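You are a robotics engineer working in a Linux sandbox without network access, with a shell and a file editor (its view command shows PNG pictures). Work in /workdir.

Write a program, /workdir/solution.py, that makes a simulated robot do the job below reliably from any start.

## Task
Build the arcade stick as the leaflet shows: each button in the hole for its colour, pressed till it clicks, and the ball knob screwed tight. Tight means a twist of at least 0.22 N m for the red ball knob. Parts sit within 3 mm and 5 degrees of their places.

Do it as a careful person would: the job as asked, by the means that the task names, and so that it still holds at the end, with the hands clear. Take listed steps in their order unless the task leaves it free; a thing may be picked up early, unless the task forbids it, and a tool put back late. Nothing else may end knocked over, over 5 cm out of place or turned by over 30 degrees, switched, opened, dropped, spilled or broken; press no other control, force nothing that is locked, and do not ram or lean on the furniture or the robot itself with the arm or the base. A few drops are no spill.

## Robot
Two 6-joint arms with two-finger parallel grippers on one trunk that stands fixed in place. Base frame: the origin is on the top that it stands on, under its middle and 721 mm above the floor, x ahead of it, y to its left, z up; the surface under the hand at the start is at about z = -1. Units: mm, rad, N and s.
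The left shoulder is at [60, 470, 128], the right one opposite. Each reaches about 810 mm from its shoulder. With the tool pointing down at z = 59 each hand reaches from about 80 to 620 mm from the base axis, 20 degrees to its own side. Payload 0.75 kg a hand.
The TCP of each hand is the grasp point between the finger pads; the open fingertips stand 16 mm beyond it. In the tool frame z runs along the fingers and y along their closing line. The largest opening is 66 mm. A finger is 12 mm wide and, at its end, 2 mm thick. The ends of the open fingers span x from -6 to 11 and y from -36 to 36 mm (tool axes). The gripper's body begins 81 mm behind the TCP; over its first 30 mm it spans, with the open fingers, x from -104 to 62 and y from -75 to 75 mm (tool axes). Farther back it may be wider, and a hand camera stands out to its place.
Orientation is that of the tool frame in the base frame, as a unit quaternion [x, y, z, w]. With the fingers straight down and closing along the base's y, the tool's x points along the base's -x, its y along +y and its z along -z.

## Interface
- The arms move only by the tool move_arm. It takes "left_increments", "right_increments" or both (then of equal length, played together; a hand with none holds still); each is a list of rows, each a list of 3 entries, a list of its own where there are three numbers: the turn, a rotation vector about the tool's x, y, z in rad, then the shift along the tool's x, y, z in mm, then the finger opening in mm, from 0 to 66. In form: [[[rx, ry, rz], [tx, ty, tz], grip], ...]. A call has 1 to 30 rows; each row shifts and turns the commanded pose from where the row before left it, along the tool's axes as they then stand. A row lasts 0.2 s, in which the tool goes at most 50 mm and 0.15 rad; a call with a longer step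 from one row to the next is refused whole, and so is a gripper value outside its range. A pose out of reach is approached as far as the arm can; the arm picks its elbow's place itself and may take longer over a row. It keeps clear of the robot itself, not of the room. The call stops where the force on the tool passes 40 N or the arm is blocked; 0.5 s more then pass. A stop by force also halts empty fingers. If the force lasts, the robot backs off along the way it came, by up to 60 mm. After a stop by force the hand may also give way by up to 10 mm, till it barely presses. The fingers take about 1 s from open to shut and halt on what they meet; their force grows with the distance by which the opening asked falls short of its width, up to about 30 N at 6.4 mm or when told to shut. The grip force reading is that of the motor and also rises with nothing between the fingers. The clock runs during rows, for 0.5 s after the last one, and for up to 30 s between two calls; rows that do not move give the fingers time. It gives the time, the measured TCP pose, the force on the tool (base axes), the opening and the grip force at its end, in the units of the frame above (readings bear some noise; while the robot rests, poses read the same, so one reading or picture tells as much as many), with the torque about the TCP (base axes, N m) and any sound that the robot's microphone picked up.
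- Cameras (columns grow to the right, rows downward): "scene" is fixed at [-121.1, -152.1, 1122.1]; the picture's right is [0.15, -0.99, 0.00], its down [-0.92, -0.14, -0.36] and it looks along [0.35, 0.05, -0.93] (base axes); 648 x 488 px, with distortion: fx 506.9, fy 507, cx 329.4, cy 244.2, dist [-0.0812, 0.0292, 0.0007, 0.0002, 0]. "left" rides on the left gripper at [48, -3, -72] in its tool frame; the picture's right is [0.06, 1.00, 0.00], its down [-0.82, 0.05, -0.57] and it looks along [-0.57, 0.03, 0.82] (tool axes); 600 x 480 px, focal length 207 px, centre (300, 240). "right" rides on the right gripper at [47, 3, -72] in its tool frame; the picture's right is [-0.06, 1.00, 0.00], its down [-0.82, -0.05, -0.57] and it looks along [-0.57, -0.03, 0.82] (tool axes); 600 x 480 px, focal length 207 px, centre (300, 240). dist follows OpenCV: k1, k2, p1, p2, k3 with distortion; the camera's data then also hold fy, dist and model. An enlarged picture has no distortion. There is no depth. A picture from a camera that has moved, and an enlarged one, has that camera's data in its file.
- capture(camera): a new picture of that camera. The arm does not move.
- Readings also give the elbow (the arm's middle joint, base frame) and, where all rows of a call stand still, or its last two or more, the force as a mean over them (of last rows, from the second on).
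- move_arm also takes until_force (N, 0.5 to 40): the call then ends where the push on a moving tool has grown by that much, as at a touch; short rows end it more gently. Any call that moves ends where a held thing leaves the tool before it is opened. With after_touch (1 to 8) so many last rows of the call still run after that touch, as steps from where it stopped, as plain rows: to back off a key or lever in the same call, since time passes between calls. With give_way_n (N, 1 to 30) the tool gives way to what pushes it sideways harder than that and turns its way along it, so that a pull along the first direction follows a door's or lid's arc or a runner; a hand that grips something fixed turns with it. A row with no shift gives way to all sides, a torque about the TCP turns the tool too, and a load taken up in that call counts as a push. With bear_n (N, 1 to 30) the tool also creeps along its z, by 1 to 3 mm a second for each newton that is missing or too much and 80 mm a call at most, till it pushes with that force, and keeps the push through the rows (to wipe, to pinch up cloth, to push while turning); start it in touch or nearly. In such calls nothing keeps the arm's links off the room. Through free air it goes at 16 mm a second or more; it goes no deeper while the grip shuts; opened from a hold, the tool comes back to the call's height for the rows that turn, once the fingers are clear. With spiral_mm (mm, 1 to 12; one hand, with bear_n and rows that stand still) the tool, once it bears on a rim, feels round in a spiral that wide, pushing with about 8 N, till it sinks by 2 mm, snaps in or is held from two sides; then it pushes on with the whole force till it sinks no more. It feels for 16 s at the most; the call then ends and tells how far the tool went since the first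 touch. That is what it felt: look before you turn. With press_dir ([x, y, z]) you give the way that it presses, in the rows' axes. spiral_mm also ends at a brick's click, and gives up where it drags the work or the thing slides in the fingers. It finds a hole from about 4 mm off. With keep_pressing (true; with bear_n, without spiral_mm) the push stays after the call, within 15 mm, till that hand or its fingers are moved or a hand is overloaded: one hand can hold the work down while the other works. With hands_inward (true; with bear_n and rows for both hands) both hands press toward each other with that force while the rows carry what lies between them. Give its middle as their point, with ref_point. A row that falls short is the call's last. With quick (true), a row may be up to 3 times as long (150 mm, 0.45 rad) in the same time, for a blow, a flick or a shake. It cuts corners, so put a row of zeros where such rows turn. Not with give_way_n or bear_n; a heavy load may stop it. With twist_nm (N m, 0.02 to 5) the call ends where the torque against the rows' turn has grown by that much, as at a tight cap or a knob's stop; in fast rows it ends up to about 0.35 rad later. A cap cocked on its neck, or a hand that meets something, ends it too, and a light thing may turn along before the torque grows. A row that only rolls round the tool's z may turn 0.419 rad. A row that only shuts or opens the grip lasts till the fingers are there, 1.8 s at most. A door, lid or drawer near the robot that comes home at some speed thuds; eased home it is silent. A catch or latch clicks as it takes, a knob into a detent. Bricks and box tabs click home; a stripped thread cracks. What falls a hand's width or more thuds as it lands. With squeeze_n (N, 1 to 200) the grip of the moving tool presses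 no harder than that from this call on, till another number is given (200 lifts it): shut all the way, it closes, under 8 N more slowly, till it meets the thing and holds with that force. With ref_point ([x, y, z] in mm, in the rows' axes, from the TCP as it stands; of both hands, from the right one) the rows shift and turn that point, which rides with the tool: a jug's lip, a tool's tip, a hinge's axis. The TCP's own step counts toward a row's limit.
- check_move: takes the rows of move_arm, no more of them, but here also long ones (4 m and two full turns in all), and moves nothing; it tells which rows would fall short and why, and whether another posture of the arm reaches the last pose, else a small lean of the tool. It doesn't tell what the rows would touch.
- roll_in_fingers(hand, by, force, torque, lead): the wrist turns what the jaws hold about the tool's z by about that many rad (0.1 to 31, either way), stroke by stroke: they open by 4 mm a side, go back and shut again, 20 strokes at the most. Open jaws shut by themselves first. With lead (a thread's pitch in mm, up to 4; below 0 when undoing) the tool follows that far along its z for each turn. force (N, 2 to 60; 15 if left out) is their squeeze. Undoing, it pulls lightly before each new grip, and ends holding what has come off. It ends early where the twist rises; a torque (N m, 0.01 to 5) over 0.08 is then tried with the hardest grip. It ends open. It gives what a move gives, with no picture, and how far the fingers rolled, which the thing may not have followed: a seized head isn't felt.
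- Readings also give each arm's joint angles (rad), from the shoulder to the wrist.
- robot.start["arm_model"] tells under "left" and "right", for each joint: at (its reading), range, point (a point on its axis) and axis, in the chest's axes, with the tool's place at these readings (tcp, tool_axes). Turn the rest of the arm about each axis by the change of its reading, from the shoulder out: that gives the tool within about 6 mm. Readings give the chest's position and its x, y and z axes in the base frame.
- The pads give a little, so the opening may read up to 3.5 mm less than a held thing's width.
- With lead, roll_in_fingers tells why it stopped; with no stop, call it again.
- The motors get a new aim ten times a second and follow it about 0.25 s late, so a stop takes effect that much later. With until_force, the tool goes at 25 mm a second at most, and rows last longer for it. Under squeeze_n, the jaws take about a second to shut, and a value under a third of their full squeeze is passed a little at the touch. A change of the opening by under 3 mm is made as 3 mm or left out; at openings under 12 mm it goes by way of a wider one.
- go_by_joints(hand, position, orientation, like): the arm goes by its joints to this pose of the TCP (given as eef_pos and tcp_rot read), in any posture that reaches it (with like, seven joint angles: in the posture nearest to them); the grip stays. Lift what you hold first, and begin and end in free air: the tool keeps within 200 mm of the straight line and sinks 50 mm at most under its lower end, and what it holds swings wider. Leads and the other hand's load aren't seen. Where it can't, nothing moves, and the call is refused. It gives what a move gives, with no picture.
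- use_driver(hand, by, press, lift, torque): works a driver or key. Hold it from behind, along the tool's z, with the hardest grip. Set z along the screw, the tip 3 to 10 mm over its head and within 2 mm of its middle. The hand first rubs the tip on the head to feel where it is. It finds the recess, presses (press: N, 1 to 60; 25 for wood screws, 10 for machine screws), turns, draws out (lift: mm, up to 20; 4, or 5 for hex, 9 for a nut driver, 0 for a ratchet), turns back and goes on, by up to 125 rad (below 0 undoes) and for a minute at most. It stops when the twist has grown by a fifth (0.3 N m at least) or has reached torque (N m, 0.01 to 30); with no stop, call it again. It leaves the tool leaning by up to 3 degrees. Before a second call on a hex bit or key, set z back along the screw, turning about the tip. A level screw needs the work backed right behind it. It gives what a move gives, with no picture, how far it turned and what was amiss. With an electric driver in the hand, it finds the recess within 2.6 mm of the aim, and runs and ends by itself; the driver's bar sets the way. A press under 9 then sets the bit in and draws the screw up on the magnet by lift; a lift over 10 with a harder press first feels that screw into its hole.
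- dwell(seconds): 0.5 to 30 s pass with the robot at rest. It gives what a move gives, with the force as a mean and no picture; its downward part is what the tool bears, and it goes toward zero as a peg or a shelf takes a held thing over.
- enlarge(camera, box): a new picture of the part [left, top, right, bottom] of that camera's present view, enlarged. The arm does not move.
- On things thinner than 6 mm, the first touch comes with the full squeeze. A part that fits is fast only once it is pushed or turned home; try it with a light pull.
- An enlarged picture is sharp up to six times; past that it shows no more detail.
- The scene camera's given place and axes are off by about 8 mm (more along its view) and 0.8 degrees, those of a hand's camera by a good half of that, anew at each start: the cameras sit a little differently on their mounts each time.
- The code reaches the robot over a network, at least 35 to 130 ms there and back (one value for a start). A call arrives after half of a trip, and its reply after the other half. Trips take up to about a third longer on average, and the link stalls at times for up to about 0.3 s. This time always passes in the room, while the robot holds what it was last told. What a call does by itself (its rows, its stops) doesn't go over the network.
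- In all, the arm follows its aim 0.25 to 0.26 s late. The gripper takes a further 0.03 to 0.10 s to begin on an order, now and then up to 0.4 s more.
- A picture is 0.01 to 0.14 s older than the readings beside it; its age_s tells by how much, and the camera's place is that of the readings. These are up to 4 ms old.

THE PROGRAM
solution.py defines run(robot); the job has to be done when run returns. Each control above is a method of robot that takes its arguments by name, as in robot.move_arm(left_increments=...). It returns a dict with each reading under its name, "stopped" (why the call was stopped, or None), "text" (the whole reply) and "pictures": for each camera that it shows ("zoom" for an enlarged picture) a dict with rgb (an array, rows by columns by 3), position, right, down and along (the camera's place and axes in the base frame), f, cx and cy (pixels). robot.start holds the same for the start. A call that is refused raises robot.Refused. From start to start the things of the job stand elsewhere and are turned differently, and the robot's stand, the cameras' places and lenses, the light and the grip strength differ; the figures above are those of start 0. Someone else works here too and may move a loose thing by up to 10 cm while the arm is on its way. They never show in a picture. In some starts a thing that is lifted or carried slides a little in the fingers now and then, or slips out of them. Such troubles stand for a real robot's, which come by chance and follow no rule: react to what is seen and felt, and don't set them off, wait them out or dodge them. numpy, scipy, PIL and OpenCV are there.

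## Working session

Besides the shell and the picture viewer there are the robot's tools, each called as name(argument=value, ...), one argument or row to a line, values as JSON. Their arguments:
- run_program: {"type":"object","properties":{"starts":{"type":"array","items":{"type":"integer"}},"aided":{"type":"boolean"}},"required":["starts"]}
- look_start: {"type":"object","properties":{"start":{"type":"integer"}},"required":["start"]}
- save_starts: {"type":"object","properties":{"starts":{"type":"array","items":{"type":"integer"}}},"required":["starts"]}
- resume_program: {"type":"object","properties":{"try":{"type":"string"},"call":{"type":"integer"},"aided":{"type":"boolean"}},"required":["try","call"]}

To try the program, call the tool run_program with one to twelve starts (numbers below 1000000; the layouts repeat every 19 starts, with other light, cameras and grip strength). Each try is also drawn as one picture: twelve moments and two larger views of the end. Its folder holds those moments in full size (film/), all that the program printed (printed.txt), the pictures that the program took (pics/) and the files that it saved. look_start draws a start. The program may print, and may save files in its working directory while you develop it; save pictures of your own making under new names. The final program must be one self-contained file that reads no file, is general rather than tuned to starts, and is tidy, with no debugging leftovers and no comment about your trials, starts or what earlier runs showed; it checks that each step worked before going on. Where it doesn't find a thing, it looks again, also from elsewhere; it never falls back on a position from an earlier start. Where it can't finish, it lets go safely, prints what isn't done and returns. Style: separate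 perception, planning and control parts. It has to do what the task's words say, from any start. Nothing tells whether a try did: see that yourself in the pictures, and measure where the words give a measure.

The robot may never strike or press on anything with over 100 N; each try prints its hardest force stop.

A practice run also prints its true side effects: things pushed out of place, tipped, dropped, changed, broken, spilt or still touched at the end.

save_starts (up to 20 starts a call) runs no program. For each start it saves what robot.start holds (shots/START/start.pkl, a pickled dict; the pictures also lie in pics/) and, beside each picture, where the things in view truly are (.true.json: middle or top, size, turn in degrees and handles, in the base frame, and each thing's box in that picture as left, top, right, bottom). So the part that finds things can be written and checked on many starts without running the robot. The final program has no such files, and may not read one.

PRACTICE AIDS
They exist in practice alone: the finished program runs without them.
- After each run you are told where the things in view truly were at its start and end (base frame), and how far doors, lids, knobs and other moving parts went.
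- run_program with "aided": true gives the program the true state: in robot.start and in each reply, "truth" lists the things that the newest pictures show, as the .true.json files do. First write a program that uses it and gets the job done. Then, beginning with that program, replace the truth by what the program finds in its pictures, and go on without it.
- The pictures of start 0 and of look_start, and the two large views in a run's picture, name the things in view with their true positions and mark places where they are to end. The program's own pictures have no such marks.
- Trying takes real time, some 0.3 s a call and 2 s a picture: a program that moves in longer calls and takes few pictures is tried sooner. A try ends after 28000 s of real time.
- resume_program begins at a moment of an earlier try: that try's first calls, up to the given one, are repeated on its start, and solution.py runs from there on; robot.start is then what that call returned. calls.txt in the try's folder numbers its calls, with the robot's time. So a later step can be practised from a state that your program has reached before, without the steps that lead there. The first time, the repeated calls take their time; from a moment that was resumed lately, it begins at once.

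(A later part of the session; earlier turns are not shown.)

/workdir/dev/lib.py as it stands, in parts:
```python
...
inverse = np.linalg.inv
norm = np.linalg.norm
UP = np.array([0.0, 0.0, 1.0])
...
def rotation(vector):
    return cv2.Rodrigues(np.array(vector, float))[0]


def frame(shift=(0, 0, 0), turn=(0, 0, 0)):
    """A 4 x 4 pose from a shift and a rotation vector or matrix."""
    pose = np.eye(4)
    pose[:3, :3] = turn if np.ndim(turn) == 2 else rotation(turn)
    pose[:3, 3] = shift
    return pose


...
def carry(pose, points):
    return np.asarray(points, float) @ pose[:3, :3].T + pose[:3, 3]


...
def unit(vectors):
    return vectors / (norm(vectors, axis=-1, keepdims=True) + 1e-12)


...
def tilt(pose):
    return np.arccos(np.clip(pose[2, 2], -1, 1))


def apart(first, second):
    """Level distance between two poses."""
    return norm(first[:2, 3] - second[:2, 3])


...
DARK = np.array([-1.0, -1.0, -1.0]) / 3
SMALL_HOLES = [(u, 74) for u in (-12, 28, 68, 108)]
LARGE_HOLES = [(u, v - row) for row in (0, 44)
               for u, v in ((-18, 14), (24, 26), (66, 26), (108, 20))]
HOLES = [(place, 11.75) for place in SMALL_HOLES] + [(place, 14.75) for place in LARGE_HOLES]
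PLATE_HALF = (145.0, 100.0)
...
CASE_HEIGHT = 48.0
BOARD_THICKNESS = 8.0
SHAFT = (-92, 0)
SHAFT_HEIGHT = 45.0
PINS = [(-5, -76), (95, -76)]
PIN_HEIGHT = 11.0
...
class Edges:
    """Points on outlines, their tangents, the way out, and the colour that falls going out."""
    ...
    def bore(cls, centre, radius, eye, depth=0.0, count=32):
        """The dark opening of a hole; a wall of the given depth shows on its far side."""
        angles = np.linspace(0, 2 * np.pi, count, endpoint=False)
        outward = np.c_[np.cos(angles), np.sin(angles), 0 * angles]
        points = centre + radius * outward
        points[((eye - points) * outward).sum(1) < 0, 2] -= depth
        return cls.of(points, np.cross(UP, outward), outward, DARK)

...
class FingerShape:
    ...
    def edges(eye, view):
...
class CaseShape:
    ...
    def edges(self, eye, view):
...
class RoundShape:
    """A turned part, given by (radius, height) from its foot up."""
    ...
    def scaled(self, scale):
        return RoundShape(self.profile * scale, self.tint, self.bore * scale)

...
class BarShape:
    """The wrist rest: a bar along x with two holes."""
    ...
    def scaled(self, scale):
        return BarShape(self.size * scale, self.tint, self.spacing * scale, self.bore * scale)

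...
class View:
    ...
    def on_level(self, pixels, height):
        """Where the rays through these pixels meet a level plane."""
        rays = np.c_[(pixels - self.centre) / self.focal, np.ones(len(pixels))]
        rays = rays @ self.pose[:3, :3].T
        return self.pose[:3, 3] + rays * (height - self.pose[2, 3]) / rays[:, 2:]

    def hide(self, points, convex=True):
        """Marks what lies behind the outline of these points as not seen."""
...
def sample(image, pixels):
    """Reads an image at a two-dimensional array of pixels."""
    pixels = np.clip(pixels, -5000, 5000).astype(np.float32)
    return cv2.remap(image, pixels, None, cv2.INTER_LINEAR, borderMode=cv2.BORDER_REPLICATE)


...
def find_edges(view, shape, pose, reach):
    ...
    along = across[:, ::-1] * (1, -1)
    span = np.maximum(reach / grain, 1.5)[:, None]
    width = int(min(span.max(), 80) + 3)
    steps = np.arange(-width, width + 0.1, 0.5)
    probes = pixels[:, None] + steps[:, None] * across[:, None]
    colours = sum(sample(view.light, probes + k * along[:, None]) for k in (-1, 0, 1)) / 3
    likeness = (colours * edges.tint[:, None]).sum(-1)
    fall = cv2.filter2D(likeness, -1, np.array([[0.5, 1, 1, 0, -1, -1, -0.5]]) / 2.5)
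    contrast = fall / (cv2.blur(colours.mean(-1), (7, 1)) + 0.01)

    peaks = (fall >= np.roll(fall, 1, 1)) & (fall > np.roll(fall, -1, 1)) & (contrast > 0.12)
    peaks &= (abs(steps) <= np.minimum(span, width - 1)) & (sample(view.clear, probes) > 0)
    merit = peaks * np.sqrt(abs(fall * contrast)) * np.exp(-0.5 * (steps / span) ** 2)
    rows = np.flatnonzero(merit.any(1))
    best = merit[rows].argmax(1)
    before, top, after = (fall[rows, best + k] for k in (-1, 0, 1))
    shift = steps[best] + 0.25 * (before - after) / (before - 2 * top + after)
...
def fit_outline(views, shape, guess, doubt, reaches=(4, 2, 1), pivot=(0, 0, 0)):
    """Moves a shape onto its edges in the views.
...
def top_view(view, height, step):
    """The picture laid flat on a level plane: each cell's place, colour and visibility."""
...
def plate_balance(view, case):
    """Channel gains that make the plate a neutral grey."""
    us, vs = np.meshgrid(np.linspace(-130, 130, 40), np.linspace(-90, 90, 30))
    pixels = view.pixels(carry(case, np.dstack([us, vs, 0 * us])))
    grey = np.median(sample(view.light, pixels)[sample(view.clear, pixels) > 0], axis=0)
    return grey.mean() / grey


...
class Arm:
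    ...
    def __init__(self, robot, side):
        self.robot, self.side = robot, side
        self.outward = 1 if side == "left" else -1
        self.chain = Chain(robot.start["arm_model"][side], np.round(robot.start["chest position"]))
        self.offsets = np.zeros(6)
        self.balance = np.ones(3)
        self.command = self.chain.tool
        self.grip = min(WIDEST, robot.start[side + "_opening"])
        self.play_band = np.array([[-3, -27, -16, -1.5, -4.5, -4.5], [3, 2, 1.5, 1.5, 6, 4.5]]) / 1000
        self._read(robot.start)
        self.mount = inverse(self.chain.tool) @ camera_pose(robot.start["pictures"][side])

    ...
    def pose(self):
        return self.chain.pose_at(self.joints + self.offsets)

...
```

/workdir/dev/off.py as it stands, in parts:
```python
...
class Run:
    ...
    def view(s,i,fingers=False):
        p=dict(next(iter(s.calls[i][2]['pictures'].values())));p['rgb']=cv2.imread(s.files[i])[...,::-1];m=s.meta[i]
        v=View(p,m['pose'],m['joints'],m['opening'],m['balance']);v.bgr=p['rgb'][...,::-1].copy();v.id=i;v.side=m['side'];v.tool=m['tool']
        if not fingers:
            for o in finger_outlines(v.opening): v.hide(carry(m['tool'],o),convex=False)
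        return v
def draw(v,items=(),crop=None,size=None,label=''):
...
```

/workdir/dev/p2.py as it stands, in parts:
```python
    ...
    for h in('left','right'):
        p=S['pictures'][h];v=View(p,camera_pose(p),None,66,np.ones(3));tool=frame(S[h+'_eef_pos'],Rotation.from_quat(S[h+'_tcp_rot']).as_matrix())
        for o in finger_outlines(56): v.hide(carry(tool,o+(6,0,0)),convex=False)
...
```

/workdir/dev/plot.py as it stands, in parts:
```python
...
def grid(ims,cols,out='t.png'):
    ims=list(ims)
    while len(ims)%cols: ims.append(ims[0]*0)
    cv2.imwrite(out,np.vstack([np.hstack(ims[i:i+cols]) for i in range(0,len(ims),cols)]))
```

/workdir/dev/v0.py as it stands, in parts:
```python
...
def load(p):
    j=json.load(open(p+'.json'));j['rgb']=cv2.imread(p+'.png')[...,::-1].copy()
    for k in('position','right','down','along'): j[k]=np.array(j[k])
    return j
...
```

resume_program(
  try="009_start3",
  call=287,
)

```text
start 3: the program ran to its end; ended at 365 s after 56 calls; force stops 0; side effects: none; picture: runs/013_start3/film.png
truly, at the start (base frame, mm): arcade stick case middle [285.0, -60.0, 43.0], turned -82.0 degrees; wrist rest middle [327.0, 250.0, 12.0], turned -86.0 degrees; dust washer middle [256.0, 195.0, 13.0], turned -86.0 degrees; shaft sleeve middle [252.0, 249.0, 19.0], turned -86.0 degrees; small white button middle [164.0, 214.0, 21.0], turned -86.0 degrees; small black button middle [157.0, 310.0, 21.0], turned -86.0 degrees; small black button middle [167.0, 166.0, 21.0], turned -86.0 degrees; small white button middle [161.0, 262.0, 21.0], turned -86.0 degrees; large red button middle [358.0, -408.0, 21.0], turned -79.0 degrees; large yellow button middle [255.0, -301.0, 21.0], turned -79.0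 degrees; large blue button middle [426.0, -332.0, 21.0], turned -79.0 degrees; large green button middle [278.0, -423.0, 21.0], turned -79.0 degrees; large blue button middle [334.0, -286.0, 21.0], turned -79.0 degrees; large green button middle [414.0, -271.0, 21.0], turned -79.0 degrees; large red button middle [266.0, -362.0, 21.0], turned -79.0 degrees; large yellow button middle [346.0, -347.0, 21.0], turned -79.0 degrees
truly, at the end (base frame, mm): arcade stick case middle [285.0, -60.0, 43.0], turned -82.0 degrees; wrist rest middle [327.0, 250.0, 12.0], turned -86.0 degrees; dust washer middle [256.0, 195.0, 13.0], turned -86.0 degrees; shaft sleeve middle [252.0, 249.0, 19.0], turned -86.0 degrees; small white button middle [164.0, 214.0, 21.0], turned -86.0 degrees; small black button middle [157.0, 310.0, 21.0], turned -86.0 degrees; small black button middle [167.0, 166.0, 21.0], turned -86.0 degrees; small white button middle [161.0, 262.0, 21.0], turned -86.0 degrees; large red button middle [358.0, -408.0, 21.0], turned -79.0 degrees; large yellow button middle [255.0, -301.0, 21.0], turned -79.0 degrees; large blue button middle [426.0, -332.0, 21.0], turned -79.0 degrees; large green button middle [278.0, -423.0, 21.0], turned -79.0 degrees; large blue button middle [319.0, -122.0, 42.0], turned -79.0 degrees; large green button middle [414.0, -271.0, 21.0], turned -79.0 degrees; large red button middle [266.0, -362.0, 21.0], turned -79.0 degrees; large yellow button middle [346.0, -347.0, 21.0], turned -79.0 degrees
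calls 57 sim 365.0 real 58 cpu 1
```

```bash
cd /workdir/runs/013* && sed 's/  */ /g' out.txt | cut -c1-200
```

```text
[ 4 327.5] 74 71 [ 346.86 -286.29 4.78 0. -0. -0. ]
[ 5 329.2] err [ 0.6 0.26 -0.22]
[ 6 329.2] pre 77 75 [ 346.78 -286.58 4.73 0. -0. -0. ] [ 4.18 0.23 34.35]
[ 7 330.6] grip 31.9 33.4 [-0.13 0.32 -1.61] {}
[ 8 330.6] gripped 57 54 [ 3.3 0.03 32.89] [0.76 0.03] 31.9
[ 10 331.4] lifted 55 55 [ 3.89 0.21 32.45] [-0.32 -0.63] 31.9
[ 18 343.1] hover 57 57 [ 4.22 0.04 32.22] [-0.93 -0.17] 31.9
[ 19 343.1] case 317 285 [-0.11 -0.23 -0.01]
[ 21 344.8] entry read [ 0.68 -0.55 1.95] seen [ 0.63 -0.58 2.28] [-0.24 -0.19] 256 F [0.9 3.2 2.9] lead [-0. -7. 5. 0. -7. 4.] {}
[ 23 346.0] 0 read [ 0.75 -0.35 -0.12] seen [ 0.56 -0.61 -0.02] [-0.13 -0.03] 249 F [1.21 1.56 2.73] lead [-1. -4. 2. 0. -3. 4.] {}
[ 25 347.2] 1 read [ 0.6 0.14 -1.62] seen [ 0.24 -0.1 -1.75] [-0.21 0.1 ] 249 F [0.39 1.89 3.81] lead [ 0. -3. 4. -3. -5. 4.] {}
[ 27 348.4] 2 read [ 0.36 0.21 -4.63] seen [ 0.18 0.04 -4.65] [-0.26 0.09] 250 F [0.78 1.65 2.87] lead [-0. -4. 4. -4. -5. 4.] {}
[ 29 349.6] 3 read [ 0.45 0.19 -6.64] seen [ 0.18 0.04 -6.53] [-0.29 0.07] 250 F [0.75 1.47 3.32] lead [-0. -4. 6. -3. -7. 3.] {}
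[ 31 350.9] 4 read [ 0.34 0.2 -9.54] seen [ 0.17 0.09 -9.6 ] [-0.29 0.07] 245 F [0.31 1.56 2.87] lead [-0. -4. 5. -4. -6. 3.] {}
[ 33 352.1] 5 read [ 0.22 0.19 -12.25] seen [ 0.16 0.09 -12.28] [-0.3 0.07] 247 F [-0.13 1.72 3.02] lead [-0. -5. 5. -4. -6. 3.] {}
[ 35 353.3] 6 read [ 0.24 -0.2 -14.74] seen [ -0.05 -0.2 -14.64] [-0.27 0.08] 245 F [1.36 1.67 2.8 ] lead [ 0. -4. 3. -3. -4. 3.] {}
[ 37 354.5] 7 read [ 0.02 -0.22 -16.05] seen [ -0.02 -0.16 -16.08] [-0.28 0.07] 247 F [0.96 1.8 8.17] lead [-0. -2. 5. -3. -9. 3.] {}
[ 39 355.7] 8 read [ 0.05 -0.18 -16.04] seen [ -0.01 -0.14 -16.09] [-0.24 0.11] 247 F [ 0.83 1.51 15.58] lead [ -0. 2. 7. -3. -14. 3.] {}
[ 41 356.9] 9 read [ 0.11 -0.18 -16.01] seen [ 0.08 -0.07 -16.11] [-0.11 0.29] 243 F [-0.4 -0.28 18.08] lead [ -0. 8. 6. -3. -16. -0.] {}
[ 43 358.2] 10 read [ 0.29 0.03 -15.98] seen [ 0.25 0.16 -16.11] [0.06 0.48] 243 F [-2. -1.09 20.95] lead [ -0. 14. 7. -3. -17. -0.] {}
[ 45 359.4] 11 read [ 0.32 0.08 -15.97] seen [ 0.27 0.19 -16.11] [0.12 0.57] 246 F [-3.79 -3.07 23.66] lead [ -0. 18. 8. -3. -22. -0.] {}
[ 47 360.6] 12 read [ 0.33 0.14 -15.94] seen [ 0.32 0.25 -16.14] [0.34 0.61] 243 F [-4.82 -5.43 28.13] lead [ -1. 24. 8. -1. -24. -2.] {}
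[ 49 361.8] 13 read [ 0.35 0.29 -15.92] seen [ 0.35 0.39 -16.15] [0.42 0.7 ] 247 F [-5.45 -6.38 30.53] lead [ -1. 29. 10. -1. -29. -4.] {}
[ 49 361.8] rasp_force: 33.2
right_joint angles: [0.906, 0.389, 0.0, 1.604, 0.012, 1.192, -0.113]
right_elbow: [163.9, -337.0, 383.2]
right joints allow a turn about the tool's z of: [3.142, -2.793]
chest position: [-0.0, -0.0, 127.9]
chest axes: [[1.0, 0.0, 0.0003], [0.0, 1.0, -0.0001], [-0.0003, 0.0001, 1.0]]
[ 50 361.8] pressed 52 46 [-0.02 -0.22 33.83] [8.96 0.93] 31.9
[ 52 362.7] eased read [ 0. -0.46 -15.96] seen [ 0.06 -0.15 -16.09] [0.29 0.5 ] 240 F [-3.6 -3.4 5. ] lead [-2. 7. -9. 1. 8. -2.] {}
[ 54 363.9] open read [ -2.89 1.63 -16.28] seen [ -3.28 1.51 -16.05] [0.01 0.49] 247 F [-4.31 -1.43 9.23] lead [-7. 6. -8. -5. 7. -5.] {}
```

```bash
cd /workdir/dev && python3 - <<'E'
from p1 import *
R=Run('013*');print([(i,R.calls[i][0]) for i in R.meta][:9]);P=[n for n in R.notes if n[0]=='side'][0][1]
print([l for c in R.calls for l in c[2].get('text','').split('\n') if not l.startswith(('left','right','chest','time'))][:8])
plot.grid([draw(R.view(i)) for i in(4,10,13,18,50,56)],3)
E
```

```text
[(4, 'enlarge'), (6, 'enlarge'), (8, 'enlarge'), (10, 'enlarge'), (13, 'enlarge'), (14, 'capture'), (18, 'enlarge'), (19, 'capture'), (21, 'capture')]
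['3.00 times; it has an f, cx and cy of its own', '3.00 times; it has an f, cx and cy of its own', '3.00 times; it has an f, cx and cy of its own', '3.00 times; it has an f, cx and cy of its own', '7.90 times; it has an f, cx and cy of its own', 'taken', '3.00 times; it has an f, cx and cy of its own', 'taken']
```

View /workdir/dev/t.png

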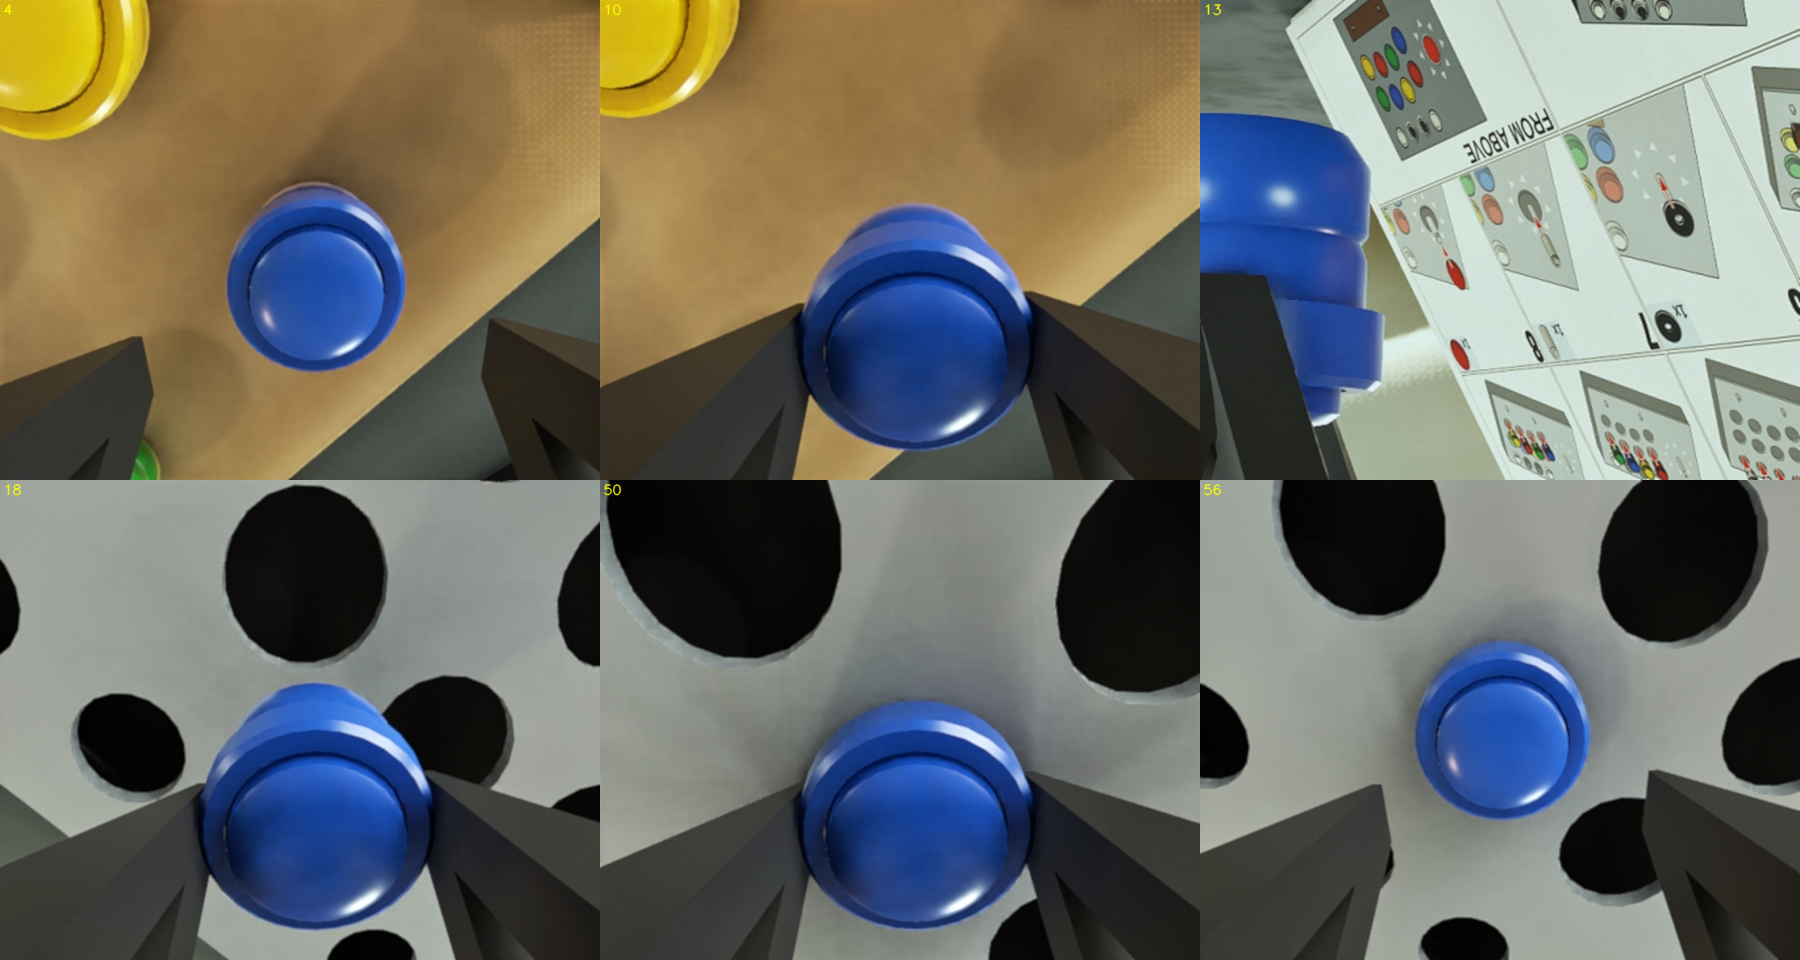

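```bash
cd /workdir/dev
cat >> src/10_model.py <<'E'


# Colours are in linear light, in units of the plate's grey. The tint is a mix of the channels
# that is higher on the part than round it; the rule tells the part's pixels.
COLOURS = {
    "red": ((0.5, -1.5, 0), lambda r, g, b: (r > 5 * g) & (r > 4 * b) & (r > 0.15)),
    "green": ((-1, 1, -0.5), lambda r, g, b: (g > 2 * r) & (g > 2 * b) & (g > 0.08)),
    "blue": ((-1, -0.3, 1), lambda r, g, b: (b > 3 * r) & (b > 2 * g) & (b > 0.1)),
    "yellow": ((0.3, 0.3, -2.5), lambda r, g, b: (g > 8 * b) & (g > 0.4 * r) & (r > 0.9 * g)
               & (r > 0.4)),
    "white": ((-0.3, 0, 1), lambda r, g, b: (r < 1.8 * b) & (b < 1.5 * r) & (b > 0.55)),
    "black": (DARK, lambda r, g, b: np.maximum(np.maximum(r, g), b) < 0.2),
    "brown": ((0.3, -1, 0), lambda r, g, b: (0.19 * r + 0.44 * b > 0.56 * g) & (r > 1.35 * g)
              & (r < 5 * g) & (r > 0.12)),
}


@dataclass(eq=False)
class Kind:
    """A sort of part. Heights count from its foot."""

    name: str
    role: str
    colour: str
    shape: object
    side: str           # the arm on whose board it comes
    waist: float        # where the pads take it
    tips: float         # where the fingertips then are
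    stand: float = 0.0  # how high it is held over its board


@dataclass(eq=False)
class Step:
    """A step of the leaflet. Heights are those of the part's foot over the plate."""

    kind: Kind
    place: np.ndarray
    entry: float
    seat: float


def button_profile(radius):
    return [(radius - 2.4, 0), (radius - 0.5, 3.1), (radius - 0.5, 20), (radius + 1.8, 20),
            (radius + 1.8, 27.6), (radius + 0.6, 28.7), (radius - 2.6, 28.7), (radius - 2.6, 31.2),
            (radius - 6.5, 32.6), (2, 33.2)]


def ball_profile(radius, middle):
    angles = np.linspace(np.arccos(middle / radius), np.pi - 0.1, 18)
    return np.c_[radius * np.sin(angles), middle - radius * np.cos(angles)]


def leaflet(scale):
    """The leaflet's steps in their order, for a kit of this size."""
    kinds = {}

    def step(name, role, colour, shape, side, heights, place, entry, seat):
        kind = Kind(name, role, colour, shape.scaled(scale), side, *np.multiply(heights, scale))
        return Step(kinds.setdefault(name, kind), np.multiply(place, scale), entry * scale,
                    seat * scale)

    def turned(profile, colour, bore=0.0):
        return RoundShape(profile, COLOURS[colour][0], bore)

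    small = ("white", "black", "black", "white")
    large = ("red", "yellow", "blue", "green", "blue", "green", "red", "yellow")
    rows = (("small", 12, "left", small, SMALL_HOLES), ("large", 15, "right", large, LARGE_HOLES))
    steps = [step(f"{size} {colour} button", "button", colour,
                  turned(button_profile(radius), colour), side, (25.5, 23), place, 0, -20)
             for size, radius, side, colours, places in rows
             for colour, place in zip(colours, places)]
    return steps + [
        step("wrist rest", "rest", "brown", BarShape((140, 30, 16), COLOURS["brown"][0], 100, 4.3),
             "left", (11, 5.5), np.mean(PINS, 0), PIN_HEIGHT, 0),
        step("dust washer", "washer", "black", turned([(19, 0), (19, 4)], "black"),
             "left", (2, -2, 7), SHAFT, SHAFT_HEIGHT, 0),
        step("shaft sleeve", "sleeve", "white", turned([(7.5, 0), (7.5, 30.4)], "white", 5),
             "left", (24, 17), SHAFT, SHAFT_HEIGHT, 4),
        step("ball knob", "ball", "red", turned(ball_profile(17.5, 16.5), "red"),
             "left", (16.5, 5), SHAFT, SHAFT_HEIGHT, 35)]
E
cat >> src/20_percept.py <<'E'


@dataclass(eq=False)
class Item:
    """A part as it was last seen."""

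    kind: Kind
    pose: np.ndarray
    merit: float = 1.0

    @property
    def middle(self):
        return carry(self.pose, self.kind.shape.height / 2 * UP)

    def hull(self):
        return carry(self.pose, self.kind.shape.hull())


@dataclass
class Scene:
    """What is known of the bench."""

    case: np.ndarray
    scale: float
    loose: list = field(default_factory=list)
    fitted: list = field(default_factory=list)

    @property
    def table(self):
        return self.case[2, 3] - CASE_HEIGHT * self.scale

    @property
    def board(self):
        return self.table + BOARD_THICKNESS * self.scale

    def place_of(self, step, height):
        return self.case @ frame((*step.place, height))

    def assembled(self):
        return [Item(step.kind, self.place_of(step, step.seat)) for step in self.fitted]

    def over_plate(self, point, margin=0.0):
        return (abs(carry(inverse(self.case), point)[:2]) < np.multiply(PLATE_HALF, self.scale)
                + margin).all()

    def openings(self):
        """Outlines of the plate's holes."""
        return [carry(self.case, Edges.bore(np.r_[place, 0], radius, UP).points * self.scale)
                for place, radius in HOLES]


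def coloured(colour, light):
    return COLOURS[colour][1](*np.moveaxis(light, -1, 0))


def judged(view, kind, fit):
    """A fit as an item; its merit tells how well outline and colour agree with the picture."""
    item = Item(kind, fit.pose)
    outline = kind.shape.edges(carry(inverse(fit.pose), view.pose[:3, 3]), view).points
    spokes = carry(fit.pose, outline) - item.middle
    pixels = view.pixels(item.middle + np.array([0.45, 0.65, 0.85])[:, None, None] * spokes)
    inside = coloured(kind.colour, sample(view.light, pixels))[sample(view.clear, pixels) > 0]
    support = fit.matched / max(fit.shown, 0.6 * len(outline), 1)
    item.merit = support * min(1.0, inside.sum() / (0.6 * inside.size + 1))
    return item


def colour_spots(view, kind, height):
    """Pixels at which a patch of this kind's colour and width stands out."""
    step = 2.0
    places, colours, seen = top_view(view, height, step)
    width = kind.shape.radius / step
    mask = (coloured(kind.colour, colours) & seen).astype(np.float32)
    likeness = colours @ kind.shape.tint if kind.colour == "white" else mask
    stands_out = (cv2.GaussianBlur(likeness, None, 0.55 * width)
                  - cv2.GaussianBlur(likeness, None, 1.3 * width))
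    peaks = stands_out == cv2.dilate(stands_out, np.ones((int(width) * 2 - 1,) * 2))
    peaks &= (stands_out > 0.07) & (cv2.GaussianBlur(mask, None, 0.5 * width) > 0.35)
    return view.pixels(places[peaks][np.argsort(-stands_out[peaks])[:12]])


def fit_resting(view, kind, guess, reaches=(8, 4, 2, 1)):
    """Fits a part that rests on something, so that it can only shift and turn about the vertical."""
    upward = abs(guess[2, :3])
    turns = 0.3 * upward * ((1, 1, 1) if kind.role == "rest" else (1, 1, 0))
    doubt = np.r_[15 - 13.5 * upward, turns]
    return judged(view, kind, fit_outline([view], kind.shape, guess, doubt, reaches,
                                          kind.shape.height / 2 * UP))


def bar_guesses(view, kind, floor):
    """Poses of the wrist rest at which it covers the most of its colour."""
    step = 2.0
    places, colours, seen = top_view(view, floor + kind.shape.height * 0.7, step)
    mask = (coloured(kind.colour, colours) & seen).astype(np.float32)
    offsets = np.dstack(np.meshgrid(*[np.arange(-40, 41) * step] * 2))
    guesses = []
    for angle in np.linspace(0, np.pi, 30, endpoint=False):
        outside = (abs(offsets @ rotation(angle * UP)[:2, :2]) - kind.shape.size[:2] / 2).max(-1)
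        stencil = (outside < 0) - 0.5 * ((outside > 3) & (outside < 10))
        cover = cv2.filter2D(mask, -1, stencil / (outside < 0).sum())
        place = places.reshape(-1, 3)[cover.argmax()]
        guesses.append((cover.max(), frame((*place[:2], floor), angle * UP)))
    return [pose for cover, pose in sorted(guesses, key=lambda g: -g[0])[:3] if cover > 0.25]


def round_guesses(view, kind, floor, pixel):
    """Poses of a turned part seen at a pixel: those on its foot, and those fallen over."""
    shape = kind.shape

    def resting(turn, middle):
        return frame(view.on_level(pixel[None], floor + middle)[0], turn) @ frame(-shape.height / 2 * UP)

    standing = [resting((0, 0, 0), shape.height / 2 + lift) for lift in {0, kind.stand}]
    if kind.role in ("washer", "ball"):
        return standing, []
    return standing, [resting(rotation(angle * UP) @ rotation((0, np.pi / 2, 0)), shape.radius)
                      for angle in np.linspace(0, 2 * np.pi, 8, endpoint=False)]


def find_parts(view, scene, kinds):
    """The loose parts of these kinds that the view shows."""
    bare = view.clear
    for outline in scene.openings() + [item.hull() for item in scene.assembled()]:
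        view.hide(outline)
    seeds = {kind: colour_spots(view, kind, scene.board + 20) for kind in kinds
             if kind.role != "rest"}
    view.clear, plate, items = bare, scene.case[2, 3], []
    for kind in kinds:
        if kind.role == "rest":
            items += [fit_resting(view, kind, guess) for floor in (scene.board, scene.table, plate)
                      for guess in bar_guesses(view, kind, floor)
                      if scene.over_plate(guess[:3, 3]) == (floor == plate)]
        for pixel in seeds.get(kind, ()):
            on_plate = scene.over_plate(view.on_level(pixel[None], plate + kind.shape.height / 2)[0])
            guesses = [round_guesses(view, kind, floor, pixel)
                       for floor in ([plate] if on_plate else [scene.board, scene.table])]
            fits = [fit_resting(view, kind, guess) for standing, _ in guesses for guess in standing]
            if max(fit.merit for fit in fits) < 0.75:
                fits += [fit_resting(view, kind, guess) for guess in guesses[0][1]]
            items += fits
    return distinct(item for item in items if item.merit > 0.55)


def distinct(items):
    """Of items that would take up the same room, the likeliest."""
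    def likelihood(item):
        at_home = (item.pose[1, 3] > 0) == (item.kind.side == "left")
        return item.merit + 0.15 * at_home + 0.1 * (tilt(item.pose) < 0.3)

    kept = []
    for item in sorted(items, key=likelihood, reverse=True):
        if all(norm(item.middle - other.middle)
               > 0.85 * (item.kind.shape.radius + other.kind.shape.radius) for other in kept):
            kept.append(item)
    return kept
E
sed -i 's|    return grey.mean() / grey|    return 1 / grey|; s|Channel gains that make the plate a neutral grey|Channel gains that make the plate a neutral grey of brightness 1|; s|(7, 1)) + 0.01)|(7, 1)) + 0.04)|' src/20_percept.py
sed -i 's|self.balance = np.ones(3)|self.balance = np.full(3, 4.0)|' src/40_control.py
cat src/*.py > lib.py; sed -i 's/None,66,np.ones(3))/None,66,np.full(3,4.))/' p2.py; python3 p2.py | head -1 | grep -c None; cat > p4.py <<'E'
from off import *
import time
out=pickle.load(open('startviews.pkl','rb'));M={};ims=[];t0=time.time()
for v,s,z0,T,W in out:
    sc=Scene(W,s);K={x.kind.name:x.kind for x in leaflet(s)};F=find_parts(v,sc,list(K.values()));used=set()
    for t in T:
        if t['name'] not in K: continue
        k=K[t['name']];P=frame((*t['centre'][:2],t['foot_top_z'][0]),np.radians(t['yaw'])*UP)
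        m=[f for f in F if f.kind is k and apart(f.pose,P)<8 and tilt(f.pose)<.2];used|=set(m)
        if sample(v.clear,v.pixels(Item(k,P).hull())[None]).mean()<.99 or unit(v.pose[:3,3]-P[:3,3])[2]<.6: continue
        M.setdefault(k.name,[]).append(m[0].merit if m else 0)
        if not m: ims.append(draw(v,[(k.shape,P)],(t['centre'],80 if k.role=='rest' else 40),200,'miss '+k.name[:12]))
    for f in F:
        if f in used: continue
        if f.kind.role=='ball' and f.pose[1,3]>0: M.setdefault('ball',[]).append(f.merit);continue
        ims.append(draw(v,[(f.kind.shape,f.pose)],(f.middle,40),200,f'{f.merit:.2f} '+f.kind.name[:12]))
print(time.time()-t0,len(ims))
for k,m in M.items(): print(k,len(m),np.sort(m)[:6],np.median(m).round(2))
plot.grid(ims[:40],8)
E
python3 p4.py
```

```text
0
225.091712474823 79
wrist rest 12 [0.66 0.72 0.73 0.78 0.8  0.81] 0.83
dust washer 20 [0.   0.91 0.93 0.94 0.94 0.94] 0.95
shaft sleeve 18 [0.   0.8  0.89 0.91 0.92 0.94] 1.0
large green button 39 [0.   0.78 0.86 0.9  0.92 0.93] 0.98
ball 15 [0.81 0.91 0.92 0.92 0.92 0.93] 0.93
large red button 26 [0.81 0.83 0.85 0.88 0.89 0.91] 0.94
large yellow button 28 [0.   0.   0.   0.   0.62 0.67] 0.83
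large blue button 38 [0.   0.79 0.86 0.88 0.95 0.95] 0.99
small white button 16 [0. 0. 0. 0. 0. 0.] 0.0
small black button 14 [0.88 0.88 0.9  0.9  0.92 0.93] 0.93
```

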